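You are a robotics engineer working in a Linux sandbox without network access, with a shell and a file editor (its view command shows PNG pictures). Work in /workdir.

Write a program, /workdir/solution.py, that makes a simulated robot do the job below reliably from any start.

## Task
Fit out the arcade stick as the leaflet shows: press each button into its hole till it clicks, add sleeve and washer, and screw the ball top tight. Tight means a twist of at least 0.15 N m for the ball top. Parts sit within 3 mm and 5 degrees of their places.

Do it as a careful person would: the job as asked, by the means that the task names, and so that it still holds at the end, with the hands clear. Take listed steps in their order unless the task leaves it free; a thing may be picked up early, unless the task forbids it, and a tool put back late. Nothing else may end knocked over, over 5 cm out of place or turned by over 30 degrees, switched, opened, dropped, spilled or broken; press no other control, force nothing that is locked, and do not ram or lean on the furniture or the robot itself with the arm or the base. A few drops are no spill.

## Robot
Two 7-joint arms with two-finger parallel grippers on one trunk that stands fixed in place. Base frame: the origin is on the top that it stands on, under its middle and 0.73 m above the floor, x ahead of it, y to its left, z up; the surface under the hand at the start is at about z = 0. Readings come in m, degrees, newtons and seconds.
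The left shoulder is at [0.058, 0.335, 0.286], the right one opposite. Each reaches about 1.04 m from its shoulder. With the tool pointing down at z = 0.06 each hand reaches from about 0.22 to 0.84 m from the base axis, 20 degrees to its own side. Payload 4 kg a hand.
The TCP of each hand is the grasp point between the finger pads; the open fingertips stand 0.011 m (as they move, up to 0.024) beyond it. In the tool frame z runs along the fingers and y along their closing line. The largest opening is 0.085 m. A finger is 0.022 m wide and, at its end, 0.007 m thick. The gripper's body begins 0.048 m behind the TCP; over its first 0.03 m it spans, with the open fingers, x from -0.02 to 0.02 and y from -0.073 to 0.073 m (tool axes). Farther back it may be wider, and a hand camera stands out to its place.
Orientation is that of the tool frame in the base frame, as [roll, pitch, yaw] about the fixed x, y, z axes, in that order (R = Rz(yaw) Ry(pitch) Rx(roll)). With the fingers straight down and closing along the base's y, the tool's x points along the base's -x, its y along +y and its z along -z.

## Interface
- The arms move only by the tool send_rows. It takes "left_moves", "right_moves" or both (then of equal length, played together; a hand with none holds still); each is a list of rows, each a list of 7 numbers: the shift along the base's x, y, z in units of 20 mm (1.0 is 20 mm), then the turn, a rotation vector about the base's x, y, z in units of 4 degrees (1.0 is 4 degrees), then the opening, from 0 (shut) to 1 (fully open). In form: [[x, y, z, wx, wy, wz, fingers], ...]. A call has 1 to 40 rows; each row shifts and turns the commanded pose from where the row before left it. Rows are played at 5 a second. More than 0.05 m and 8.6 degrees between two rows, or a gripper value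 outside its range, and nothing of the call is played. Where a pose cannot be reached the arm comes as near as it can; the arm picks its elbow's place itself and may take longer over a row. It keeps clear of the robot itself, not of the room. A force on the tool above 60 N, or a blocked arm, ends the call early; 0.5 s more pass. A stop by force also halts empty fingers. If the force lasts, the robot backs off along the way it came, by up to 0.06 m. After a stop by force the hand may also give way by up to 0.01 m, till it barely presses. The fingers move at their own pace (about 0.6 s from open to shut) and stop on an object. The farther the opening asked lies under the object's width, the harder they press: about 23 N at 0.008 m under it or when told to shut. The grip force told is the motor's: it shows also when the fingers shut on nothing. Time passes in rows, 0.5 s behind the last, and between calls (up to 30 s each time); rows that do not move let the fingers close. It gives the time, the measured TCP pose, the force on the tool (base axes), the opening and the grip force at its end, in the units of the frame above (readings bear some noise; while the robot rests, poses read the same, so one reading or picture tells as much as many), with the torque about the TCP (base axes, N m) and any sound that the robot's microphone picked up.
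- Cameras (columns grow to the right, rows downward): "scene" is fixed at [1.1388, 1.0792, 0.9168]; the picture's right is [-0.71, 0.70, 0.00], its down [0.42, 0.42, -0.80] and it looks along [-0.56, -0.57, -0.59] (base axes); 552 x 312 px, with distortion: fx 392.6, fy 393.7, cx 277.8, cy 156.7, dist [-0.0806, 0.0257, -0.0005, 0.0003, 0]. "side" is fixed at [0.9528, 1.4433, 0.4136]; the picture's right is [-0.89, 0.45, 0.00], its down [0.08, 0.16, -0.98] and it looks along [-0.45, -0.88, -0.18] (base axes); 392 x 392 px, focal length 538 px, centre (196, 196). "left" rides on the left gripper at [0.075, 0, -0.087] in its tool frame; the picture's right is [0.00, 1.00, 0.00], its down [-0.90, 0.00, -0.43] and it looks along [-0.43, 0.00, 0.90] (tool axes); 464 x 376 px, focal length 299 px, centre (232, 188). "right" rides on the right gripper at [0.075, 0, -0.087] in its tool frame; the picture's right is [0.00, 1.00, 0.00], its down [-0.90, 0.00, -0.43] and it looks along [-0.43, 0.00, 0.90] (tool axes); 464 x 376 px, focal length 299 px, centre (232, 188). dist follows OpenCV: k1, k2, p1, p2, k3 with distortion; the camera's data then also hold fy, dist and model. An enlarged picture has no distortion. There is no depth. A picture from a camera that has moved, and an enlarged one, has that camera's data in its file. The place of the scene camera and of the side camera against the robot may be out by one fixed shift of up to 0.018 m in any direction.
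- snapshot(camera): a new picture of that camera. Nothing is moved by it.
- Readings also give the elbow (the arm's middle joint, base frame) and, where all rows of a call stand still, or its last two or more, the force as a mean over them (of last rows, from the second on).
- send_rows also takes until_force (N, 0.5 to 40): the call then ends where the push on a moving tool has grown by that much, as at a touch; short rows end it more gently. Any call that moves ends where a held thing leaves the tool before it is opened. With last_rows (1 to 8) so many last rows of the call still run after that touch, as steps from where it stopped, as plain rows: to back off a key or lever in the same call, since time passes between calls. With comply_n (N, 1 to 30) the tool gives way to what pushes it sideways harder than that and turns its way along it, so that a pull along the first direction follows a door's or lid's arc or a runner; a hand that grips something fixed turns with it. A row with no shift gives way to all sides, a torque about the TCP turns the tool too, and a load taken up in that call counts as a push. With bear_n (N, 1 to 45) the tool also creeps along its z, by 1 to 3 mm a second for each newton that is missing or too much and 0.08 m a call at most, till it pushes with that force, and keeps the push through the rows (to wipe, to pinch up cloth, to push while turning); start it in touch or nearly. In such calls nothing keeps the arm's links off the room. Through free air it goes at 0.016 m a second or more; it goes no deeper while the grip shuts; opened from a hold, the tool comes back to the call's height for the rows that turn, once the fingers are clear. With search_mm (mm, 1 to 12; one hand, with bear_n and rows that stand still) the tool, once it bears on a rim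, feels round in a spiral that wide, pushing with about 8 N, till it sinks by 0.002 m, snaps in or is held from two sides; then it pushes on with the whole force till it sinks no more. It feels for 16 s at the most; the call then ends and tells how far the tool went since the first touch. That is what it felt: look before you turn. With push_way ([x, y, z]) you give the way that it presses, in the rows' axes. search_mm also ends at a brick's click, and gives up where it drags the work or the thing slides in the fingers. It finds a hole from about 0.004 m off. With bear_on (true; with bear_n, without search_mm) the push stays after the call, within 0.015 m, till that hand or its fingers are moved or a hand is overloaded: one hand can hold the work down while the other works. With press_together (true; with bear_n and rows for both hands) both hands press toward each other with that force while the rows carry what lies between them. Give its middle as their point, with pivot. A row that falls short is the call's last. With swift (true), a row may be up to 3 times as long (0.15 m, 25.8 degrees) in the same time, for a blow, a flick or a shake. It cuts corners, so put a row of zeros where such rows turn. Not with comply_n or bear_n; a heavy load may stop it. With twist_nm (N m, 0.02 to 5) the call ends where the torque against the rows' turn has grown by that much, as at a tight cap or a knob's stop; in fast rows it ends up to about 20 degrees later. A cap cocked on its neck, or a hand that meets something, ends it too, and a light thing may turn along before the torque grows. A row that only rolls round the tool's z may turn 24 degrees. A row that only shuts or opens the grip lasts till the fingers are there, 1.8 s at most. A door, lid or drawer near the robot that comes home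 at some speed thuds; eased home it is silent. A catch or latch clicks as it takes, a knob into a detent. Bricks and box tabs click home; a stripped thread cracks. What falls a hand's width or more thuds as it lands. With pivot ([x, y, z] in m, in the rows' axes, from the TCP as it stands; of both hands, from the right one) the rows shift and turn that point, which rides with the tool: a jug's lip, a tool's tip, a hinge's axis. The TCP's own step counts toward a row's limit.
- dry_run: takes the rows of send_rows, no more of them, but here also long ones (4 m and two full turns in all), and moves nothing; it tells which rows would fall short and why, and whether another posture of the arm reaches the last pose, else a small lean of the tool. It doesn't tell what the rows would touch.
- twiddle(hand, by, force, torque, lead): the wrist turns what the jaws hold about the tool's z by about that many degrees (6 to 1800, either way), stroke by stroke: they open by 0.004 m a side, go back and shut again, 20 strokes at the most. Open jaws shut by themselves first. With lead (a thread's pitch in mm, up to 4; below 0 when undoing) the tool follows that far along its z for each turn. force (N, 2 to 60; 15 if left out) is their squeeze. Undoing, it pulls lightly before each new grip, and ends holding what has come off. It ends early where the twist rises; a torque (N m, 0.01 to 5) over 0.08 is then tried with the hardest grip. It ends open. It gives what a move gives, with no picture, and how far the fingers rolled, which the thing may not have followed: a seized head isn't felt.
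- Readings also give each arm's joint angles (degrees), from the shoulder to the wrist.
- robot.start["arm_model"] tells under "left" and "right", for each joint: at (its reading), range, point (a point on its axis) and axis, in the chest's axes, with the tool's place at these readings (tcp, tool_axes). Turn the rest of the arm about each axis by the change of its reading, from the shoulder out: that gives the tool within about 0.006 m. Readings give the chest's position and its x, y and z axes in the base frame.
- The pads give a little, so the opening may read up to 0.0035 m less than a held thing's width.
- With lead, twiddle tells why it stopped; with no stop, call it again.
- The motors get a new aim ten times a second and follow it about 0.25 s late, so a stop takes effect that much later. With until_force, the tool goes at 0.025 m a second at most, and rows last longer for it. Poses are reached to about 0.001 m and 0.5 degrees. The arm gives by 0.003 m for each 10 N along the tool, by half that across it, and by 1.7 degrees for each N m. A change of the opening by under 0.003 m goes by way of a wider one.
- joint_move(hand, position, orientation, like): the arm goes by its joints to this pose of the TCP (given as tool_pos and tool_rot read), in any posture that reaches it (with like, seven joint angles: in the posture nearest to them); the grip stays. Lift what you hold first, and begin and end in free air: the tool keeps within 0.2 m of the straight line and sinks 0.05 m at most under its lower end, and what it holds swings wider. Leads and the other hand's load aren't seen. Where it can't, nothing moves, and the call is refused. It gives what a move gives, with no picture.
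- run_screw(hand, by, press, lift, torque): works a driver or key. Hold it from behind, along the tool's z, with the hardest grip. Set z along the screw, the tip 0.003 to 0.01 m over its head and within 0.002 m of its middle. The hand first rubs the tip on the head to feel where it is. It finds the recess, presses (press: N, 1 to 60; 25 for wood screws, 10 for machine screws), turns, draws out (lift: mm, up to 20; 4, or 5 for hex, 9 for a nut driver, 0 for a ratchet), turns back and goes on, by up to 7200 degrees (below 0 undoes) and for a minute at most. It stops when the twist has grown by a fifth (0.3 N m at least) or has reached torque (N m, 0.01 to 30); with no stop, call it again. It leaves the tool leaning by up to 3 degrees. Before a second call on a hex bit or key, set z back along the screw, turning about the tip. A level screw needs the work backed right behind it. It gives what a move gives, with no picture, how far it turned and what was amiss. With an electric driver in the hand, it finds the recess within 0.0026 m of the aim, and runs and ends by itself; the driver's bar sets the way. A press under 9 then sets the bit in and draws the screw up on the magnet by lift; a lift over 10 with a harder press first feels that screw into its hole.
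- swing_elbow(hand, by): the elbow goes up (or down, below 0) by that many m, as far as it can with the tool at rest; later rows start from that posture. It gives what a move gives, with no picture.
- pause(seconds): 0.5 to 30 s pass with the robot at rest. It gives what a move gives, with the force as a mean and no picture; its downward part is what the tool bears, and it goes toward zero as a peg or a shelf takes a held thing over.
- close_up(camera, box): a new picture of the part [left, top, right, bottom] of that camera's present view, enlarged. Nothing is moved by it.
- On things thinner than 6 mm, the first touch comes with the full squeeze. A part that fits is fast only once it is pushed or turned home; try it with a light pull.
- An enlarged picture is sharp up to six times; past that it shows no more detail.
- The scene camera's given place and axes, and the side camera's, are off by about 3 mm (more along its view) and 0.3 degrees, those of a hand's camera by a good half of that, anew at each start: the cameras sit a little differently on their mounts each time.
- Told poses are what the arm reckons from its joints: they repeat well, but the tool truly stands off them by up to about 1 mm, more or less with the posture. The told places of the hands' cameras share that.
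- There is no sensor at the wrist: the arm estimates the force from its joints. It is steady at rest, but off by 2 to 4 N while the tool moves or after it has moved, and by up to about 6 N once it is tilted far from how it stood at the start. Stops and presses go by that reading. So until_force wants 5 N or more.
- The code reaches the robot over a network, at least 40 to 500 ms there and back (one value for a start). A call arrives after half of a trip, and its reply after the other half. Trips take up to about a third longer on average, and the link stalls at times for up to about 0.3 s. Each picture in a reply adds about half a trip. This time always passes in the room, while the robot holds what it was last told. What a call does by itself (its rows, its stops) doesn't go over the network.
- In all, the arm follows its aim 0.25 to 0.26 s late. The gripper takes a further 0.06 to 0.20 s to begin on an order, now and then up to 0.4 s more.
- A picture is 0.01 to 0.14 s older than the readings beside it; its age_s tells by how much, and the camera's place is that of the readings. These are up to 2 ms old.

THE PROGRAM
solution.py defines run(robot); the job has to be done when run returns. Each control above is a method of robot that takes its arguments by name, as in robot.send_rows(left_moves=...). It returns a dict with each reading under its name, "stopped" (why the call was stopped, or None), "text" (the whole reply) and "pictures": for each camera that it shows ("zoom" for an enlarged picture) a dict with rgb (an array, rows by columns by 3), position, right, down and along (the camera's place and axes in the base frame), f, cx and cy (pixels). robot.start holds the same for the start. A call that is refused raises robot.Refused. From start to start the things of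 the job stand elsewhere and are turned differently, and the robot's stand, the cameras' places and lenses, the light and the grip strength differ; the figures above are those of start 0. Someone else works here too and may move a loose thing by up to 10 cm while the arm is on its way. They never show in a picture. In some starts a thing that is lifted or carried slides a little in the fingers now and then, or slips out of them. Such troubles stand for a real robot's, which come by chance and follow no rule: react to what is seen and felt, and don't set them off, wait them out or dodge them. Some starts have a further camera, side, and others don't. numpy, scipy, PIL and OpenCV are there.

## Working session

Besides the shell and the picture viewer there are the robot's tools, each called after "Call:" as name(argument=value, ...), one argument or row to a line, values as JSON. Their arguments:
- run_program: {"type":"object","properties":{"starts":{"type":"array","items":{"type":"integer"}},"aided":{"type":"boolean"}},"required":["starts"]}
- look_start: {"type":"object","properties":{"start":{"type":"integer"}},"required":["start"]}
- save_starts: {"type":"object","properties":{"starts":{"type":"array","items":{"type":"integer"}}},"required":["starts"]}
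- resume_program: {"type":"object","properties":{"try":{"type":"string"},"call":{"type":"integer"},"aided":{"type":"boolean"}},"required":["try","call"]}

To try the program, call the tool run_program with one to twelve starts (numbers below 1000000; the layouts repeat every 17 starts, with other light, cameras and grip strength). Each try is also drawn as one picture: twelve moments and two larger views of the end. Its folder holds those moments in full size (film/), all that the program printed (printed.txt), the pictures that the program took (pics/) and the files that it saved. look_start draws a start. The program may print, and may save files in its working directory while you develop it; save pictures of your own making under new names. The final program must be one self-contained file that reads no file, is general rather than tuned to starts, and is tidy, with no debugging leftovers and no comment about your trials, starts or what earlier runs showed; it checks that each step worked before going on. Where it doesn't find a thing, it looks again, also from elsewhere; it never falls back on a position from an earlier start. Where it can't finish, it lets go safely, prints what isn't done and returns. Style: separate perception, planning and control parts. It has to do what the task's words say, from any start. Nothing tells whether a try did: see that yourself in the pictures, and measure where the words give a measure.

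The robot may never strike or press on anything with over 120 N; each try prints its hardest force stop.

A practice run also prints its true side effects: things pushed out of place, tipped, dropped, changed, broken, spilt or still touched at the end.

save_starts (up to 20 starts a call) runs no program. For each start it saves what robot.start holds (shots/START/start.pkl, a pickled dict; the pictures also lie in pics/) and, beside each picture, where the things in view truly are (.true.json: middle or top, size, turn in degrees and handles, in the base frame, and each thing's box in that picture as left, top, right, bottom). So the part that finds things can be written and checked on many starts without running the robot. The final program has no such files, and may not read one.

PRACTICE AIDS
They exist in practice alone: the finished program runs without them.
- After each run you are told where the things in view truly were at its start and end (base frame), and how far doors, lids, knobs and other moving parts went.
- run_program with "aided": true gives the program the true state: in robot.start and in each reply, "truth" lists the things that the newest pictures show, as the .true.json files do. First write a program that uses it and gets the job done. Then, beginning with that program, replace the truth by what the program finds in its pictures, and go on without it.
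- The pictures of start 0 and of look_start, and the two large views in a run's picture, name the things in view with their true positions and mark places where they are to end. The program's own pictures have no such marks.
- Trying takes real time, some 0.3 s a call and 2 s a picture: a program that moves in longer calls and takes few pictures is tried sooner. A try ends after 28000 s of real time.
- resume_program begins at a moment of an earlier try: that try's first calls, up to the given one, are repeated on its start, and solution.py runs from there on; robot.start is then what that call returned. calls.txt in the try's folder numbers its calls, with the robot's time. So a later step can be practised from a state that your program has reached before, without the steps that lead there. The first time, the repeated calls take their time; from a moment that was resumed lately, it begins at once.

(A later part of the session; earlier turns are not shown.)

```bash
cd /workdir && sed -n 655,985p runs/022_start105/calls.log | cut -c1-200 | grep -v "close_up\|snapshot\|plan_pick.*\[\] cpu" | sed 's/real [0-9]* //; s/ q \[[^]]*\]//'
```

```text
   # >> attempt ('washer', 0, 0.001)
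   # >> approach  ('washer', 0, 0.001)
   # plan_pick washer [421.2 144.4  13.6] ax [0. 0. 1.] tilt 0.0 sc 0.77 lean<= 20 -> ('cost 1.5 clear 6.2', 'lean', 0, 'low', np.True_) cpu 0.4
423 joint_move l t 623.9 [0.4207, 0.1443, 0.1307] [-179.9, 0.0, -119.9] F [-1.1, 1.5, -0.6] gap 0.0185  
424 send_rows l t 624.9 [0.421, 0.1442, 0.1306] [-180.0, -0.1, -120.0] F [-1.4, 0.8, -0.2] gap 0.0185  
425 send_rows l t 626.5 [0.4209, 0.1442, 0.1306] [-180.0, -0.1, -120.0] F [-1.3, 0.6, -0.3] gap 0.0551  
   # identify washer [421. 144.  14.] -> washer [422.6 146.2  16.2] ax [ 0.002 -0.005  1.   ] tilt 0.3 sc 0.71 
   # identify sleeve [457. 184.  20.] -> None 
   # plan_pick washer [422.6 146.2  16.2] ax [0. 0. 1.] tilt 0.0 sc 0.71 lean<= 20 -> ('cost 1.2 clear 6.4', 'lean', 0, 'low', np.False_) cpu 0.3
429 send_rows l t 630.3 [0.421, 0.1442, 0.1306] [-180.0, -0.1, -120.0] F [-0.6, 0.3, -0.6] gap 0.0551  
   # >> pick  
430 send_rows l t 631.7 [0.421, 0.1442, 0.1306] [-180.0, -0.1, -119.9] F [-0.4, 0.1, -0.2] gap 0.0492  
431 send_rows l t 636.1 [0.4228, 0.146, 0.0355] [180.0, 0.0, -120.0] F [-1.9, 1.3, 1.7] gap 0.0492 {'until_force': 7.0} 
432 send_rows l t 637.5 [0.4236, 0.1458, 0.0326] [180.0, 0.0, -119.9] F [-1.7, 1.8, 1.1] gap 0.0492 {'until_force': 6.0} 
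433 send_rows l t 639.2 [0.4236, 0.1458, 0.0325] [180.0, -0.1, -119.9] F [-1.7, 2.2, 1.7] gap 0.0385  
434 send_rows l t 642.6 [0.4218, 0.1438, 0.1304] [-180.0, 0.0, -120.0] F [-0.7, 0.6, -0.1] gap 0.0385  
   # held washer [ 0.   0.  16.6] ax [ 0.  0. -1.] tilt 180.0 sc 0.00 -> washer [-0.2 -1.  14.7] ax [ 0.006  0.104 -0.995] tilt 174.0 sc 0.78 
   # >> carry ('washer', 0, 0.001)
436 send_rows l t 644.0 [0.4215, 0.1438, 0.1409] [-180.0, -0.1, -119.9] F [-1.5, 0.5, -0.5] gap 0.0385  
437 joint_move l t 646.1 [0.5306, 0.2994, 0.1723] [174.2, 0.0, -57.2] F [-2.7, 1.0, 1.3] gap 0.0385  
438 joint_move l t 647.8 [0.5715, 0.4016, 0.1408] [173.8, -0.6, -26.9] F [-0.2, 0.9, 1.8] gap 0.0  stopped (left hand): the held thing left the tool; the com
   # PRINT Step 11 (washer): the part slipped out of the fingers.
   # >> attempt ('washer', 0, 0.001)
   # >> look_at_place ('washer', 0, 0.001)
439 joint_move l t 649.8 [0.6011, 0.3749, 0.1656] [-180.0, 9.8, -39.8] F [-0.9, 1.6, 0.0] gap 0.0  
440 send_rows l t 650.8 [0.601, 0.3752, 0.1656] [180.0, 9.7, -39.7] F [-1.0, 1.5, -0.2] gap 0.0  
   # case [513.4 342.4  58.7] [   0.01   -0.13 -135.07] moved [0.3 0.1 0. ] share 0.92
   # place None offset None 
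444 joint_move l t 655.5 [0.5909, 0.4345, 0.1662] [179.8, 10.0, 59.9] F [-2.1, 0.0, 0.1] gap 0.0  
445 send_rows l t 656.5 [0.5907, 0.4344, 0.1658] [179.9, 10.1, 59.9] F [-1.5, 0.9, 0.5] gap 0.0  
   # case [513.5 342.9  58.6] [   0.01   -0.14 -135.09] moved [ 0.1  0.4 -0. ] share 0.99
   # place None offset None 
449 joint_move l t 661.8 [0.5343, 0.4134, 0.1658] [179.8, 10.1, 160.1] F [-0.3, 1.1, -0.1] gap 0.0  
450 send_rows l t 662.8 [0.5344, 0.4135, 0.1658] [179.8, 10.1, 160.1] F [-0.2, 1.0, -0.1] gap 0.0  
   # case [513.3 342.7  58.8] [   0.02   -0.09 -135.04] moved [-0.2 -0.2  0.2] share 0.99
   # place None offset None 
   # PRINT Step 11 (washer): the part is not in its place.
   # >> attempt ('washer', 0, 0.001)
   # >> search  
454 joint_move l t 666.3 [0.5771, 0.3687, 0.2493] [-179.8, -26.0, 99.8] F [-2.2, 1.0, 0.8] gap 0.0  
455 send_rows l t 667.3 [0.5769, 0.369, 0.2493] [-179.9, -25.9, 99.9] F [-2.5, 0.5, 0.8] gap 0.0  
456 send_rows l t 669.1 [0.5769, 0.3689, 0.2492] [-179.9, -25.9, 99.9] F [-2.7, 0.8, 0.6] gap 0.0851  
458 joint_move l t 672.2 [0.5599, 0.3401, 0.2889] [-179.9, -26.0, 59.9] F [-0.4, 2.3, 0.6] gap 0.0851  
459 send_rows l t 673.2 [0.5602, 0.3402, 0.2888] [-179.9, -26.0, 60.0] F [0.0, 2.2, 0.2] gap 0.0851  
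461 joint_move l t 677.3 [0.3904, 0.1554, 0.2891] [-179.9, -26.0, 40.1] F [0.2, 1.5, -1.3] gap 0.0851  
462 send_rows l t 678.3 [0.3906, 0.1556, 0.2891] [-179.9, -26.0, 40.1] F [0.4, 1.1, -1.3] gap 0.0851  
464 joint_move l t 681.3 [0.223, 0.0008, 0.2888] [179.9, -26.1, 20.2] F [0.4, 2.8, -0.4] gap 0.0851  
465 send_rows l t 682.3 [0.2234, 0.0011, 0.2889] [179.9, -26.0, 20.3] F [-0.3, 2.6, -0.6] gap 0.0851  
467 joint_move l t 686.1 [0.0911, 0.1353, 0.2886] [179.8, -26.1, 80.0] F [-0.1, 0.2, 0.6] gap 0.0851  
468 send_rows l t 687.1 [0.0913, 0.1352, 0.2886] [179.9, -26.2, 80.0] F [-0.3, 0.5, 1.2] gap 0.0851  
470 joint_move l t 690.6 [0.2638, 0.2992, 0.289] [-180.0, -25.8, 99.9] F [-0.1, 3.3, 1.6] gap 0.0851  
471 send_rows l t 691.6 [0.2639, 0.2987, 0.2891] [179.9, -25.9, 99.9] F [0.1, 3.6, 1.6] gap 0.0851  
473 joint_move l t 695.1 [0.4137, 0.4908, 0.2888] [-179.8, -25.8, 80.1] F [-1.0, 1.8, 0.6] gap 0.0851  
474 send_rows l t 696.1 [0.4139, 0.4909, 0.2888] [-179.8, -25.9, 80.1] F [-0.9, 2.1, 0.9] gap 0.0851  
476 joint_move l t 699.8 [0.5647, 0.6876, 0.2889] [-180.0, -25.7, 60.0] F [-0.6, 1.3, -0.2] gap 0.0851  
477 send_rows l t 700.8 [0.5646, 0.6874, 0.2894] [-180.0, -25.8, 60.0] F [-0.8, 1.8, -0.3] gap 0.0851  
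479 joint_move l t 704.6 [0.7643, 0.5219, 0.2884] [179.9, -26.0, 20.1] F [-0.1, 2.8, 1.4] gap 0.0851  
480 send_rows l t 705.6 [0.7641, 0.5221, 0.2888] [179.9, -26.0, 20.2] F [-0.2, 3.1, 1.2] gap 0.0851  
482 joint_move l t 709.2 [0.6524, 0.2955, 0.3187] [172.1, -41.6, -13.1] F [0.1, 0.7, -0.2] gap 0.0851  
483 joint_move l t 713.3 [0.3405, -0.1173, 0.2886] [-179.9, -26.2, -79.8] F [-0.3, 2.2, 1.4] gap 0.0851  
484 send_rows l t 714.3 [0.341, -0.1183, 0.2887] [-179.9, -26.3, -79.8] F [0.0, 2.0, 0.8] gap 0.0851  
486 joint_move l t 717.7 [0.1078, -0.124, 0.2888] [-179.9, -26.1, -120.2] F [-0.6, 1.0, 0.2] gap 0.0851  
487 send_rows l t 718.7 [0.1082, -0.1241, 0.2886] [-179.9, -26.1, -120.2] F [-1.6, 0.8, 0.8] gap 0.0851  
   # route None cpu 2.7
   # route 3 cpu 1.3
489 joint_move l t 725.4 [0.068, 0.1132, 0.181] [158.3, -5.4, -111.3] F [0.5, 0.1, 0.1] gap 0.0851  
490 joint_move l t 727.9 [0.0637, 0.2075, 0.321] [161.1, -10.9, 152.3] F [-0.3, 1.9, 0.2] gap 0.0851  
491 joint_move l t 730.5 [-0.1598, 0.1458, 0.2561] [179.8, 10.1, 120.1] F [-1.5, -0.9, 0.2] gap 0.0851  
492 send_rows l t 731.5 [-0.1589, 0.1454, 0.2564] [179.9, 10.1, 120.2] F [-1.5, -0.6, 0.2] gap 0.0851  
494 joint_move l t 734.8 [-0.0781, 0.3365, 0.2904] [-179.9, -14.1, 140.0] F [-2.5, 1.2, 1.7] gap 0.0851  
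495 send_rows l t 735.8 [-0.0784, 0.3363, 0.2904] [180.0, -14.0, 139.9] F [-2.1, 1.3, 1.3] gap 0.0851  
497 joint_move l t 739.2 [0.0519, 0.1945, 0.3203] [-174.5, -17.9, 169.8] F [-0.6, 2.3, -0.1] gap 0.0851  
498 joint_move l t 742.7 [0.1524, 0.5486, 0.2894] [-179.9, -26.2, -119.8] F [-1.9, 0.1, 2.7] gap 0.0851  
499 send_rows l t 743.7 [0.1527, 0.5484, 0.2894] [-180.0, -26.2, -119.8] F [-1.6, 0.6, 3.0] gap 0.0851  
501 joint_move l t 748.0 [0.5056, 0.3461, 0.1907] [179.9, 10.0, -140.3] F [-1.2, 2.0, 1.1] gap 0.0851  
502 send_rows l t 749.1 [0.5055, 0.346, 0.1911] [180.0, 10.0, -140.2] F [-1.3, 1.8, 0.2] gap 0.0851  
   # identify washer [522. 426.  69.] -> washer [525.8 433.3  58.9] ax [-0.001 -0.     1.   ] tilt 0.1 sc 0.80 
   # >> approach  ('washer', 0, 0.001)
   # plan_pick washer [525.8 433.3  59.7] ax [-0.001  0.001  1.   ] tilt 0.1 sc 0.80 lean<= 20 -> ('cost 2.2 clear 1.9', 'lean', 19, 'low', True) cpu 0.5
505 joint_move l t 753.1 [0.5261, 0.4342, 0.1316] [-179.9, 19.1, -129.8] F [0.1, 1.7, 1.6] gap 0.0851  
506 send_rows l t 754.1 [0.526, 0.4338, 0.1316] [180.0, 19.1, -129.9] F [-0.1, 1.7, 2.0] gap 0.0851  
   # identify washer [526. 433.  60.] -> washer [525.5 433.   59.2] ax [0.    0.002 1.   ] tilt 0.1 sc 0.80 
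   # plan_pick washer [525.5 433.   59.7] ax [-0.001  0.001  1.   ] tilt 0.1 sc 0.80 lean<= 20 -> ('cost 2.0 clear 1.9', 'lean', 19, 'low', True) cpu 0.5
509 joint_move l t 758.1 [0.5254, 0.4331, 0.1313] [-179.9, 19.0, -119.9] F [-1.6, 0.8, 0.7] gap 0.0851  
510 send_rows l t 759.1 [0.5254, 0.4331, 0.1314] [-179.9, 19.0, -119.9] F [-1.6, 0.9, 0.9] gap 0.0851  
   # >> pick  
511 send_rows l t 760.7 [0.5254, 0.4331, 0.1314] [-179.9, 19.0, -119.9] F [-1.6, 1.4, 1.0] gap 0.0492  
512 send_rows l t 763.1 [0.5252, 0.4336, 0.0866] [-179.9, 19.0, -119.9] F [-1.3, 1.0, 1.8] gap 0.0492 {'until_force': 7.0} 
513 send_rows l t 765.8 [0.5255, 0.4333, 0.0815] [-180.0, 18.9, -119.9] F [-1.9, 1.4, 1.2] gap 0.0492 {'until_force': 6.0} stopped in row 10 (left hand): TOU
514 send_rows l t 766.9 [0.5258, 0.4333, 0.0814] [-180.0, 19.0, -119.9] F [-1.8, 1.0, 3.7] gap 0.0492  
515 send_rows l t 773.8 [0.5258, 0.4334, 0.083] [179.9, 19.1, -120.1] F [-1.7, 1.5, 7.8] gap 0.0366  
516 send_rows l t 775.2 [0.5253, 0.4332, 0.0889] [-180.0, 19.1, -120.0] F [-0.6, 1.2, 0.2] gap 0.0326  stopped in row 4 (left hand): the held thing left the 
   # PRINT Step 11 (washer): the part slipped out of the fingers.
   # >> attempt ('washer', 0, 0.001)
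   # >> search  
517 send_rows l t 777.0 [0.5251, 0.433, 0.1344] [-180.0, 19.1, -120.0] F [0.0, 0.9, -1.6] gap 0.0326  
518 joint_move l t 780.0 [0.5007, 0.454, 0.2489] [180.0, -25.7, -40.0] F [-0.9, 1.3, 0.6] gap 0.0326  
519 send_rows l t 781.0 [0.5009, 0.4535, 0.249] [-179.9, -25.7, -40.2] F [-1.1, 1.2, 1.0] gap 0.0326  
520 send_rows l t 782.9 [0.5006, 0.4541, 0.2488] [179.8, -26.0, -40.1] F [-0.4, 0.6, 2.0] gap 0.0847  
   # identify washer [526. 433.  69.] -> washer [526.4 433.2  59.7] ax [ 0.041 -0.033  0.999] tilt 3.0 sc 0.67 
   # >> approach  ('washer', 0, 0.001)
   # plan_pick washer [526.4 433.2  59.7] ax [-0.001  0.001  1.   ] tilt 0.1 sc 0.67 lean<= 20 -> ('cost 2.1 clear 1.9', 'lean', 19, 'low', True) cpu 0.6
523 joint_move l t 787.1 [0.5261, 0.4328, 0.1316] [179.8, -18.9, -10.0] F [-2.5, 1.5, 0.5] gap 0.0847  
524 send_rows l t 788.2 [0.5264, 0.4333, 0.1317] [179.8, -18.9, -10.1] F [-2.5, 1.4, 1.0] gap 0.0847  
   # identify washer [526. 433.  60.] -> washer [526.  433.3  59.5] ax [-0.016  0.006  1.   ] tilt 1.0 sc 0.68 
   # plan_pick washer [526.  433.3  59.7] ax [-0.001  0.001  1.   ] tilt 0.1 sc 0.68 lean<= 20 -> ('cost 2.4 clear 1.9', 'lean', 19, 'low', True) cpu 0.6
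527 joint_move l t 793.1 [0.5256, 0.4333, 0.1313] [-180.0, -18.9, -59.8] F [0.1, -0.4, 0.3] gap 0.0847  
528 send_rows l t 794.1 [0.5256, 0.4331, 0.1312] [-180.0, -18.9, -59.8] F [0.4, -0.3, 1.1] gap 0.0847  
   # identify washer [526. 433.  60.] -> None 
   # PRINT Step 11 (washer): the part is not where it was.
   # >> attempt ('washer', 0, 0.001)
   # >> search  
530 joint_move l t 796.6 [0.5016, 0.4543, 0.249] [180.0, -25.9, -39.9] F [-0.2, 1.9, -0.3] gap 0.0847  
531 send_rows l t 797.6 [0.5017, 0.4543, 0.249] [180.0, -25.8, -40.0] F [0.1, 2.3, 0.1] gap 0.0847  
   # identify washer [526. 432.  69.] -> washer [526.1 433.   59.8] ax [ 0.068 -0.011  0.998] tilt 3.9 sc 0.70 
   # >> approach  ('washer', 0, 0.001)
   # plan_pick washer [526.1 433.   59.8] ax [-0.001  0.001  1.   ] tilt 0.1 sc 0.70 lean<= 20 -> ('cost 2.0 clear 2.0', 'lean', 19, 'low', True) cpu 0.6
534 joint_move l t 801.8 [0.5262, 0.4329, 0.1308] [179.9, -19.3, -40.1] F [-0.3, 0.8, 0.9] gap 0.0847  
535 send_rows l t 802.8 [0.5263, 0.4329, 0.1313] [-180.0, -19.4, -40.1] F [-0.5, 0.8, 0.7] gap 0.0847  
   # identify washer [526. 433.  60.] -> washer [526.1 433.1  59.8] ax [0.004 0.03  1.   ] tilt 1.7 sc 0.70 
   # plan_pick washer [526.1 433.1  59.8] ax [-0.001  0.001  1.   ] tilt 0.1 sc 0.70 lean<= 20 -> ('cost 2.4 clear 2.0', 'lean', 19, 'low', True) cpu 0.6
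538 joint_move l t 807.7 [0.5258, 0.4332, 0.1309] [180.0, -19.0, -100.0] F [-2.5, -0.3, 1.9] gap 0.0847  
539 send_rows l t 808.7 [0.5259, 0.4332, 0.1314] [-179.9, -19.0, -99.9] F [-1.8, -0.7, 2.7] gap 0.0847  
   # identify washer [526. 433.  60.] -> None 
   # PRINT Step 11 (washer): the part is not where it was.
   # >> attempt ('washer', 0, 0.001)
   # >> search  
541 joint_move l t 811.3 [0.52, 0.4647, 0.249] [-179.6, -25.8, -80.3] F [-1.8, 0.8, 1.4] gap 0.0847  
542 send_rows l t 812.3 [0.5202, 0.4643, 0.2485] [-179.7, -25.9, -80.4] F [-2.1, 1.4, 1.5] gap 0.0847  
544 joint_move l t 814.8 [0.5708, 0.3997, 0.2893] [-179.8, -25.8, -80.4] F [-1.8, 0.2, -0.1] gap 0.0847  
545 send_rows l t 815.8 [0.5707, 0.3999, 0.2891] [-179.7, -25.9, -80.4] F [-2.3, 0.3, 0.6] gap 0.0847  
547 joint_move l t 818.9 [0.4308, 0.2039, 0.2895] [179.7, -25.9, -119.8] F [-0.2, 2.1, 2.8] gap 0.0847  
548 send_rows l t 819.9 [0.4312, 0.2041, 0.2893] [179.7, -26.0, -119.7] F [-0.3, 1.4, 2.2] gap 0.0847  
550 joint_move l t 823.1 [0.2695, 0.04, 0.289] [-179.9, -25.7, -120.3] F [-0.9, 0.6, 2.1] gap 0.0847  
551 send_rows l t 824.1 [0.2697, 0.0401, 0.2888] [-179.9, -25.7, -120.3] F [-1.0, 0.8, 2.4] gap 0.0847  
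553 joint_move l t 827.5 [0.1217, 0.1879, 0.2889] [-179.7, -26.1, -140.0] F [0.0, 0.5, 1.8] gap 0.0847  
554 send_rows l t 828.5 [0.122, 0.1876, 0.2889] [-179.8, -26.1, -140.0] F [-0.3, 0.6, 1.7] gap 0.0847  
556 joint_move l t 832.1 [0.242, 0.3583, 0.2889] [179.8, -26.2, -59.8] F [-0.6, -0.2, 0.5] gap 0.0847  
557 send_rows l t 833.3 [0.2422, 0.3581, 0.289] [179.9, -26.1, -60.0] F [-0.2, 0.3, 1.1] gap 0.0847  
559 joint_move l t 836.7 [0.3953, 0.5433, 0.2891] [179.8, -25.9, -40.0] F [-2.6, -1.0, 0.3] gap 0.0847  
560 send_rows l t 837.7 [0.3952, 0.5434, 0.2891] [179.9, -26.0, -40.0] F [-2.1, -1.2, 0.3] gap 0.0847  
562 joint_move l t 841.5 [0.5486, 0.7153, 0.289] [-180.0, -25.8, -0.2] F [-2.0, 1.2, 0.4] gap 0.0847  
563 send_rows l t 842.5 [0.5486, 0.7148, 0.2894] [-179.9, -25.9, -0.2] F [-2.4, 2.2, -0.6] gap 0.0847  
565 joint_move l t 845.9 [0.7638, 0.5434, 0.2889] [-180.0, -25.9, -20.0] F [-2.0, 1.0, -0.4] gap 0.0847  
566 send_rows l t 846.9 [0.7637, 0.5435, 0.289] [-180.0, -25.9, -20.0] F [-1.6, 0.9, -0.8] gap 0.0847  
   # identify washer [706. 672.   9.] -> None 
569 joint_move l t 850.8 [0.675, 0.3185, 0.1877] [-167.3, -5.5, -39.1] F [-1.5, 2.1, 0.6] gap 0.0847  
570 joint_move l t 853.0 [0.3404, -0.1188, 0.2891] [-179.7, -25.9, -80.3] F [-1.9, 1.4, 1.1] gap 0.0847  
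571 send_rows l t 854.0 [0.3411, -0.1181, 0.2892] [-180.0, -26.2, -80.1] F [-1.1, 2.0, 1.8] gap 0.0847  
573 joint_move l t 857.0 [0.1077, -0.1233, 0.2888] [-179.9, -25.9, -120.0] F [0.2, 0.2, 2.0] gap 0.0847  
574 send_rows l t 858.0 [0.1082, -0.1235, 0.2886] [-179.9, -25.9, -119.9] F [0.4, -0.1, 1.8] gap 0.0847  
576 joint_move l t 861.3 [0.2035, -0.0634, 0.4064] [-171.8, -27.2, -120.0] F [-0.1, 0.6, 1.5] gap 0.0847  
577 joint_move l t 864.1 [0.0858, 0.1499, 0.3881] [-169.0, 28.4, 164.7] F [-2.2, 0.0, -0.4] gap 0.0847  
578 joint_move l t 866.4 [-0.1159, 0.1611, 0.2561] [180.0, 9.9, 100.1] F [0.2, 0.6, 2.5] gap 0.0847  
579 send_rows l t 867.4 [-0.1157, 0.1609, 0.2563] [-179.9, 10.0, 100.2] F [0.1, 0.9, 2.5] gap 0.0847  
581 joint_move l t 871.4 [-0.0764, 0.2929, 0.2892] [-180.0, -25.8, 60.2] F [0.9, 1.7, 0.3] gap 0.0847  
582 send_rows l t 872.5 [-0.0764, 0.293, 0.2891] [179.9, -25.8, 60.2] F [1.0, 1.6, 0.1] gap 0.0847  
584 joint_move l t 876.3 [-0.0238, 0.2159, 0.3188] [170.1, -25.6, 116.7] F [-2.6, 1.2, 0.3] gap 0.0847  
585 joint_move l t 882.0 [0.1997, 0.4325, 0.2706] [177.9, -15.5, -31.4] F [-1.2, 1.0, 0.8] gap 0.0847  
586 joint_move l t 883.9 [0.1065, 0.5094, 0.2892] [-179.8, -26.1, 19.8] F [-2.0, 1.4, 2.1] gap 0.0847  
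587 send_rows l t 884.9 [0.1067, 0.5094, 0.2893] [-179.7, -26.0, 19.7] F [-1.8, 1.3, 2.2] gap 0.0847  
589 joint_move l t 889.6 [0.5411, 0.3485, 0.1916] [-179.9, 10.1, -80.0] F [-0.3, 2.7, 1.7] gap 0.0847  
590 send_rows l t 890.6 [0.541, 0.3486, 0.1916] [-179.8, 10.0, -79.9] F [-0.8, 2.6, 1.6] gap 0.0847  
592 joint_move l t 893.0 [0.5616, 0.2841, 0.1912] [-180.0, 9.9, -99.9] F [-2.3, 3.1, 2.0] gap 0.0847  
593 send_rows l t 894.0 [0.5613, 0.2844, 0.1914] [180.0, 9.9, -99.8] F [-2.6, 2.9, 2.0] gap 0.0847  
595 joint_move l t 896.8 [0.3719, 0.102, 0.191] [-179.7, 10.0, -120.1] F [-0.8, 1.3, 1.4] gap 0.0847  
596 send_rows l t 897.8 [0.3722, 0.1021, 0.1908] [-179.8, 10.0, -120.1] F [-0.8, 1.0, 1.1] gap 0.0847  
598 joint_move l t 900.8 [0.1679, 0.0122, 0.1912] [179.9, 10.1, 180.0] F [0.6, 2.2, 1.7] gap 0.0847  
599 send_rows l t 901.9 [0.1682, 0.0122, 0.1911] [-180.0, 10.0, -179.9] F [0.4, 1.9, 1.8] gap 0.0847  
601 joint_move l t 905.9 [0.0114, 0.1669, 0.2912] [-180.0, 10.2, -179.9] F [-0.7, 1.6, 1.5] gap 0.0847  
602 joint_move l t 907.8 [0.0107, 0.1668, 0.1911] [179.7, 10.1, 179.8] F [-0.5, -0.5, 2.2] gap 0.0847  
603 send_rows l t 908.9 [0.0108, 0.1667, 0.1912] [179.8, 10.1, 179.8] F [-0.7, -0.8, 2.0] gap 0.0847  
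605 joint_move l t 913.9 [0.3239, 0.276, 0.1914] [179.9, 9.8, -40.1] F [-0.3, -0.8, -1.1] gap 0.0847  
606 send_rows l t 914.9 [0.3238, 0.2757, 0.1916] [180.0, 9.8, -40.2] F [-0.8, -0.3, -0.2] gap 0.0847  
608 joint_move l t 918.0 [0.4845, 0.4683, 0.1915] [179.9, 9.8, -40.2] F [-1.8, -0.8, 1.7] gap 0.0847  
609 send_rows l t 919.1 [0.4845, 0.4679, 0.1917] [180.0, 9.8, -40.2] F [-1.6, -0.4, 1.4] gap 0.0847  
   # PRINT Step 11 (washer): the part was not found.
   # >> attempt ('washer', 0, 0.001)
   # >> search  
611 joint_move l t 922.2 [0.553, 0.3455, 0.2894] [-179.9, -25.9, -20.1] F [-0.7, 0.9, -0.4] gap 0.0847  
612 send_rows l t 923.2 [0.5528, 0.3455, 0.289] [-180.0, -25.9, -20.1] F [-1.1, 0.9, -0.1] gap 0.0847  
   # identify ball [551. 189.  20.] -> ball [550.8 190.2  20.8] ax [-0.  0.  1.] tilt 0.0 sc 0.85 
615 joint_move l t 927.5 [0.4054, 0.1698, 0.2887] [-180.0, -26.0, -60.0] F [0.5, 2.3, 2.2] gap 0.0847  
616 send_rows l t 928.5 [0.4056, 0.1699, 0.2886] [-180.0, -26.0, -60.0] F [-0.3, 2.9, 2.3] gap 0.0847  
618 joint_move l t 932.0 [0.2764, 0.0056, 0.2885] [180.0, -25.8, -119.8] F [-1.1, 1.5, 1.0] gap 0.0847  
619 send_rows l t 933.0 [0.2767, 0.006, 0.2887] [180.0, -25.9, -119.7] F [-2.5, 1.1, 0.3] gap 0.0847  
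621 joint_move l t 936.1 [0.1283, 0.1537, 0.2893] [-179.8, -25.7, -139.9] F [-0.8, 1.2, 3.0] gap 0.0847  
622 send_rows l t 937.2 [0.1285, 0.1535, 0.2893] [180.0, -25.7, -139.9] F [-1.2, 2.0, 2.4] gap 0.0847  
624 joint_move l t 940.6 [0.2487, 0.3241, 0.2893] [179.6, -26.2, -59.8] F [-2.1, -1.2, 0.8] gap 0.0847  
625 send_rows l t 941.6 [0.2488, 0.324, 0.2894] [179.7, -26.1, -60.0] F [-2.0, -0.8, 0.7] gap 0.0847  
627 joint_move l t 944.8 [0.4018, 0.51, 0.2886] [-180.0, -25.9, -40.0] F [-2.5, 1.8, 0.8] gap 0.0847  
628 send_rows l t 945.9 [0.4014, 0.5096, 0.2884] [-179.9, -25.9, -40.0] F [-1.7, 2.1, 0.3] gap 0.0847  
   # identify washer [524. 434.  69.] -> washer [526.6 433.   58.8] ax [-0.006 -0.007  1.   ] tilt 0.5 sc 0.69 
   # >> approach  ('washer', 0, 0.001)
   # plan_pick washer [526.6 433.   59.7] ax [-0.001  0.001  1.   ] tilt 0.1 sc 0.69 lean<= 20 -> ('cost 2.1 clear 1.9', 'lean', 19, 'low', True) cpu 0.5
631 joint_move l t 950.4 [0.5263, 0.4331, 0.1306] [179.7, -19.2, -79.9] F [-1.5, 1.7, 1.8] gap 0.0847  
632 send_rows l t 951.4 [0.5261, 0.4334, 0.131] [179.8, -19.2, -79.8] F [-1.2, 1.4, 2.0] gap 0.0847  
   # identify washer [527. 433.  60.] -> None 
   # PRINT Step 11 (washer): the part is not where it was.
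   # >> attempt ('washer', 0, 0.001)
   # >> search  
634 joint_move l t 953.6 [0.5103, 0.4599, 0.2495] [179.8, -26.0, -59.8] F [0.1, 1.1, -0.7] gap 0.0847  
635 send_rows l t 954.7 [0.5105, 0.4599, 0.2491] [179.7, -25.9, -59.8] F [-0.5, 0.2, -0.9] gap 0.0847  
   # identify washer [526. 433.  69.] -> washer [526.5 433.   60.1] ax [ 0.007 -0.113  0.994] tilt 6.5 sc 0.61 
   # >> approach  ('washer', 0, 0.001)
   # plan_pick washer [526.5 433.   60.1] ax [ 0.007 -0.113  0.994] tilt 6.5 sc 0.61 lean<= 20 -> ('cost 3.0 clear 3.3', 'lean', 10, 'low', np.True_) cpu 0.7
638 joint_move l t 959.0 [0.5266, 0.4338, 0.1313] [179.6, -3.5, -90.2] F [-2.2, 0.7, -0.1] gap 0.0847  
639 send_rows l t 960.0 [0.5266, 0.4339, 0.1318] [179.7, -3.6, -90.0] F [-1.9, 0.2, -0.1] gap 0.0847  
   # identify washer [527. 433.  60.] -> washer [526.1 432.8  59.2] ax [-0.001 -0.005  1.   ] tilt 0.3 sc 0.63 
   # plan_pick washer [526.1 432.8  59.7] ax [-0.001  0.001  1.   ] tilt 0.1 sc 0.63 lean<= 20 -> ('cost 2.1 clear 1.9', 'lean', 19, 'low', True) cpu 0.5
642 joint_move l t 964.0 [0.5261, 0.4332, 0.1312] [-179.8, 18.9, -110.0] F [-2.9, 2.9, 1.5] gap 0.0847  
643 send_rows l t 965.0 [0.5263, 0.4331, 0.1313] [-179.8, 18.9, -109.9] F [-2.4, 3.0, 0.7] gap 0.0847  
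   # >> pick  
644 send_rows l t 966.6 [0.5263, 0.4331, 0.1313] [-179.8, 18.9, -109.9] F [-2.4, 2.8, 0.7] gap 0.0488  
645 send_rows l t 969.0 [0.5261, 0.4332, 0.0872] [-179.9, 19.0, -109.9] F [-2.5, 1.8, 2.1] gap 0.0488 {'until_force': 7.0} 
646 send_rows l t 971.8 [0.5264, 0.4331, 0.0813] [-179.9, 18.9, -109.9] F [-2.7, 1.3, 2.9] gap 0.0492 {'until_force': 6.0} stopped in row 10 (left hand): TOU
647 send_rows l t 972.8 [0.5266, 0.4331, 0.0813] [-179.9, 19.0, -109.9] F [-2.6, 1.8, 3.8] gap 0.0492  
648 send_rows l t 980.4 [0.5263, 0.4327, 0.0831] [-180.0, 18.8, -109.9] F [-2.4, 1.8, 8.1] gap 0.0359  
649 send_rows l t 983.8 [0.5265, 0.433, 0.1312] [-180.0, 18.8, -109.9] F [-1.5, 0.6, -0.3] gap 0.0359  
   # held washer [ 8.   0.  22.9] ax [-0.326  0.    -0.946] tilt 161.0 sc 0.00 -> washer [ 7.2 -0.5 23.1] ax [-0.323 -0.    -0.946] tilt 161.2 sc 0.77 
   # >> carry ('washer', 0, 0.001)
651 send_rows l t 985.5 [0.5259, 0.4331, 0.1514] [-180.0, 18.8, -109.9] F [-1.5, 0.1, 2.1] gap 0.0359  
652 joint_move l t 987.8 [0.5703, 0.4001, 0.1513] [-180.0, 18.7, -87.4] F [-1.5, 2.8, -0.4] gap 0.0359  
653 send_rows l t 988.8 [0.5711, 0.4, 0.151] [-180.0, 18.7, -86.9] F [-1.6, 2.6, 0.7] gap 0.0359  
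   # held washer [ 7.2 -0.5 23.1] ax [-0.323 -0.    -0.946] tilt 161.2 sc 0.77 -> washer [ 7.4 -0.8 22.9] ax [-0.324  0.003 -0.946] tilt 161.1 sc 0.79 
   # case [513.4 342.2  58.8] [   0.03   -0.13 -135.06] moved [ 0.1 -0.5 -0.1] share 0.98
   # >> insert ('washer', 0, 0.001)
656 send_rows l t 990.8 [0.5701, 0.4003, 0.1239] [-180.0, 18.7, -86.8] F [-1.4, 3.6, 1.5] gap 0.0359  
   # held washer [ 7.4 -0.8 22.9] ax [-0.324  0.003 -0.946] tilt 161.1 sc 0.79 -> washer [ 7.7 -0.4 22.8] ax [-0.326  0.001 -0.945] tilt 161.0 sc 0.73 
   # case [513.3 342.1  58.6] [   0.06   -0.14 -135.02] moved [-0.1 -0.1 -0.1] share 0.97
659 send_rows l t 992.4 [0.5709, 0.4005, 0.1218] [180.0, 18.8, -86.9] F [-0.4, 3.3, 1.1] gap 0.0359  
660 send_rows l t 996.3 [0.5708, 0.3996, 0.0912] [180.0, 18.8, -86.9] F [-0.4, 1.6, 1.7] gap 0.0359 {'until_force': 6.0} 
   # inserted True height 8.5
   # >> leave_in_place ('washer', 0, 0.001)
661 send_rows l t 997.9 [0.5708, 0.3996, 0.0913] [180.0, 18.8, -86.9] F [-0.3, 1.4, 1.6] gap 0.0433  
662 send_rows l t 999.9 [0.5712, 0.3995, 0.1365] [-180.0, 18.7, -86.9] F [-0.2, 0.5, -0.9] gap 0.0433  
   # >> look_at_place ('washer', 0, 0.001)
663 joint_move l t 1001.5 [0.5778, 0.3612, 0.1657] [179.9, 10.1, -80.2] F [-1.2, 3.2, -0.5] gap 0.0433  
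664 send_rows l t 1002.5 [0.5781, 0.3617, 0.166] [179.9, 10.1, -80.2] F [-0.9, 2.9, -0.5] gap 0.0433  
   # case [513.3 342.4  58.5] [   0.05   -0.23 -135.07] moved [-0.1  0.2 -0.1] share 0.97
   # place washer [571.8 400.3  57.6] ax [0.001 0.001 1.   ] tilt 0.1 sc 0.73 offset [ 0.5 -0.  -1.9] 
   # >> attempt ('ball', 0, 0.0425)
   # >> inspect_ball 
668 joint_move l t 1005.7 [0.5598, 0.1399, 0.1435] [179.9, 10.1, -80.2] F [-0.2, 1.0, 0.1] gap 0.0433  
669 send_rows l t 1006.7 [0.5598, 0.1404, 0.1435] [179.9, 10.1, -80.2] F [-0.2, 0.4, -0.2] gap 0.0433  
   # hole None
```

```bash
cd /workdir && for d in runs/022_start*; do echo == $d; awk '/>> attempt \(.washer/{f=1} /leave_in_place \(.washer|PRINT/{if(f){print; exit}} f' $d/calls.log | grep -A40 ">> pick" | grep "held washer\|gap 0.0[0-3]\|PRINT" | sed 's/real [0-9]* //; s/ q \[[^]]*\]//; s/.*-> washer/      seen/' | cut -c1-150 | awk 'NR<=3 || /seen|PRINT|left the/'; done
```

```text
== runs/022_start100
420 send_rows l t 593.9 [0.4213, 0.0761, 0.0292] [180.0, -0.1, -130.0] F [-1.8, 1.6, 6.3] gap 0.036  
421 send_rows l t 600.1 [0.4216, 0.077, 0.1313] [179.9, -0.2, -130.0] F [0.2, 0.6, -1.4] gap 0.036  
      seen [ 1.4  0.5 13.4] ax [-0.007 -0.05  -0.999] tilt 177.1 sc 0.72 
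      seen [-0.2  0.7 14.5] ax [ 0.003 -0.044 -0.999] tilt 177.5 sc 0.64 
      seen [ 0.1  0.8 13.8] ax [ 0.    -0.044 -0.999] tilt 177.5 sc 0.69 
== runs/022_start101
446 send_rows l t 694.8 [0.4576, 0.1121, 0.0322] [179.9, -0.2, 29.6] F [0.3, -0.6, -0.7] gap 0.0388  
447 send_rows l t 698.2 [0.4574, 0.1118, 0.1305] [-180.0, -0.1, 29.9] F [0.8, 1.1, 2.0] gap 0.0388  
      seen [-0.5 -0.8 16.1] ax [ 0.016  0.073 -0.997] tilt 175.7 sc 0.74 
      seen [-0.  -0.2 15.4] ax [ 0.006  0.079 -0.997] tilt 175.4 sc 0.74 
      seen [ 0.2 -0.3 15. ] ax [ 0.012  0.076 -0.997] tilt 175.6 sc 0.78 
== runs/022_start102
553 send_rows l t 886.8 [0.4225, 0.1458, 0.0319] [-179.8, 0.1, -120.0] F [2.0, 0.2, -0.1] gap 0.0389  
554 send_rows l t 890.2 [0.4228, 0.1463, 0.1316] [180.0, 0.0, -120.0] F [1.0, 0.6, -1.5] gap 0.0389  
      seen [ 0.1  0.5 17.4] ax [-0.004 -0.005 -1.   ] tilt 179.6 sc 0.80 
      seen [-0.   0.4 17.1] ax [-0.008 -0.002 -1.   ] tilt 179.6 sc 0.63 
      seen [-0.2  0.7 17.1] ax [-0.006 -0.008 -1.   ] tilt 179.4 sc 0.61 
== runs/022_start103
521 send_rows l t 946.2 [0.4439, 0.2512, 0.0322] [-179.7, 0.1, -40.3] F [0.0, -1.5, 2.3] gap 0.0372  
522 send_rows l t 949.8 [0.4443, 0.2509, 0.1302] [-179.7, 0.0, -39.8] F [-1.7, -0.2, -1.7] gap 0.0372  
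      seen [-1.4  1.  14.2] ax [ 0.066 -0.159 -0.985] tilt 170.1 sc 0.82 
      seen [-0.6 -0.4 13.9] ax [ 0.06  -0.166 -0.984] tilt 169.8 sc 0.84 
      seen [-0.8 -0.6 13.9] ax [ 0.059 -0.158 -0.986] tilt 170.3 sc 0.84 
   # PRINT Step 11 (washer): the part slipped out of the fingers.
== runs/022_start104
437 send_rows l t 780.0 [0.4212, 0.146, 0.0317] [179.7, 0.1, -130.2] F [0.4, 1.5, 0.2] gap 0.0365  
438 send_rows l t 783.7 [0.4209, 0.1461, 0.1314] [179.7, 0.1, -130.2] F [-1.1, 1.2, -0.5] gap 0.0365  
      seen [-0.2 -0.2 17.2] ax [ 0.005  0.048 -0.999] tilt 177.3 sc 0.80 
      seen [-0.5  1.  17.6] ax [ 0.004  0.043 -0.999] tilt 177.5 sc 0.80 
      seen [-0.9  0.4 17. ] ax [ 0.007  0.05  -0.999] tilt 177.1 sc 0.74 
== runs/022_start105
433 send_rows l t 639.2 [0.4236, 0.1458, 0.0325] [180.0, -0.1, -119.9] F [-1.7, 2.2, 1.7] gap 0.0385  
434 send_rows l t 642.6 [0.4218, 0.1438, 0.1304] [-180.0, 0.0, -120.0] F [-0.7, 0.6, -0.1] gap 0.0385  
      seen [-0.2 -1.  14.7] ax [ 0.006  0.104 -0.995] tilt 174.0 sc 0.78 
   # PRINT Step 11 (washer): the part slipped out of the fingers.
== runs/022_start106
462 send_rows l t 672.7 [0.4224, 0.0771, 0.0322] [179.9, -0.3, -130.2] F [0.8, 0.8, 0.7] gap 0.0367  
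463 send_rows l t 676.0 [0.4223, 0.0768, 0.1297] [179.7, 0.1, -130.2] F [1.3, 0.1, -1.7] gap 0.0367  
      seen [ 0.3 -0.  15.1] ax [ 0.009 -0.058 -0.998] tilt 176.6 sc 0.76 
      seen [ 0.4 -0.3 14.9] ax [ 0.006 -0.068 -0.998] tilt 176.1 sc 0.75 
      seen [ 0.9 -0.1 15. ] ax [ 0.003 -0.066 -0.998] tilt 176.2 sc 0.73 
== runs/022_start107
479 send_rows l t 790.2 [0.4581, 0.1105, 0.0312] [179.6, -0.1, -59.8] F [-0.7, -1.8, -0.8] gap 0.0389  
480 send_rows l t 793.7 [0.4578, 0.1106, 0.1304] [179.7, -0.1, -59.7] F [-0.6, -2.4, -1.9] gap 0.0389  
      seen [ 0.8 -0.1 16.4] ax [-0.     0.003 -1.   ] tilt 179.8 sc 0.76 
      seen [ 0.5 -0.  16.3] ax [ 0.004  0.004 -1.   ] tilt 179.7 sc 0.70 
      seen [ 1.2 -0.1 16.3] ax [ 0.004  0.001 -1.   ] tilt 179.8 sc 0.68 
== runs/022_start108
480 send_rows l t 798.8 [0.4459, 0.0527, 0.0313] [-180.0, -0.2, -130.3] F [-1.0, -0.3, -0.3] gap 0.0365  
481 send_rows l t 802.3 [0.4456, 0.0527, 0.1301] [-180.0, -0.2, -130.3] F [-0.1, -0.1, -1.4] gap 0.0365  
      seen [ 0.1 -0.7 14.2] ax [ 0.004  0.022 -1.   ] tilt 178.7 sc 0.76 
      seen [ 0.6 -0.4 13.1] ax [ 0.001  0.059 -0.998] tilt 176.6 sc 0.69 
      seen [ 0.5 -0.1 13.3] ax [ 0.007  0.053 -0.999] tilt 176.9 sc 0.66 
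== runs/022_start109
398 send_rows l t 553.4 [0.4223, 0.075, 0.033] [-180.0, -0.1, -30.0] F [2.0, -0.1, 1.3] gap 0.0384  
399 send_rows l t 556.8 [0.4226, 0.075, 0.1302] [-180.0, -0.1, -30.0] F [0.8, -0.6, 0.3] gap 0.0384  
      seen [ 0.   1.  16.6] ax [ 0.008 -0.081 -0.997] tilt 175.3 sc 0.79 
      seen [-0.5  0.6 16.1] ax [ 0.011 -0.08  -0.997] tilt 175.3 sc 0.82 
      seen [-0.7  0.6 16. ] ax [ 0.012 -0.081 -0.997] tilt 175.3 sc 0.76 
== runs/022_start112
493 send_rows l t 834.1 [0.3949, 0.303, 0.0313] [179.9, 0.0, -109.9] F [0.0, 1.1, 0.0] gap 0.0387  
494 send_rows l t 837.6 [0.3949, 0.303, 0.1295] [179.9, 0.0, -109.9] F [1.9, 0.6, -1.4] gap 0.0387  
      seen [-0.2  0.4 15. ] ax [ 0.003 -0.056 -0.998] tilt 176.8 sc 0.76 
   # PRINT Step 11 (washer): the part slipped out of the fingers.
== runs/022_start113
539 send_rows l t 1007.5 [0.4441, -0.0467, 0.0322] [-179.8, 0.2, 20.0] F [-1.5, -0.1, 0.9] gap 0.0387  
540 send_rows l t 1011.1 [0.4448, -0.0472, 0.1304] [-179.8, 0.2, 20.0] F [-1.5, -0.5, 1.2] gap 0.0387  
      seen [-0.3 -0.5 15. ] ax [ 0.005  0.089 -0.996] tilt 174.9 sc 0.86 
      seen [ 0.4  0.9 14.5] ax [-0.003  0.09  -0.996] tilt 174.9 sc 0.74 
      seen [ 0.5  1.  14.4] ax [-0.004  0.089 -0.996] tilt 174.9 sc 0.80 
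```

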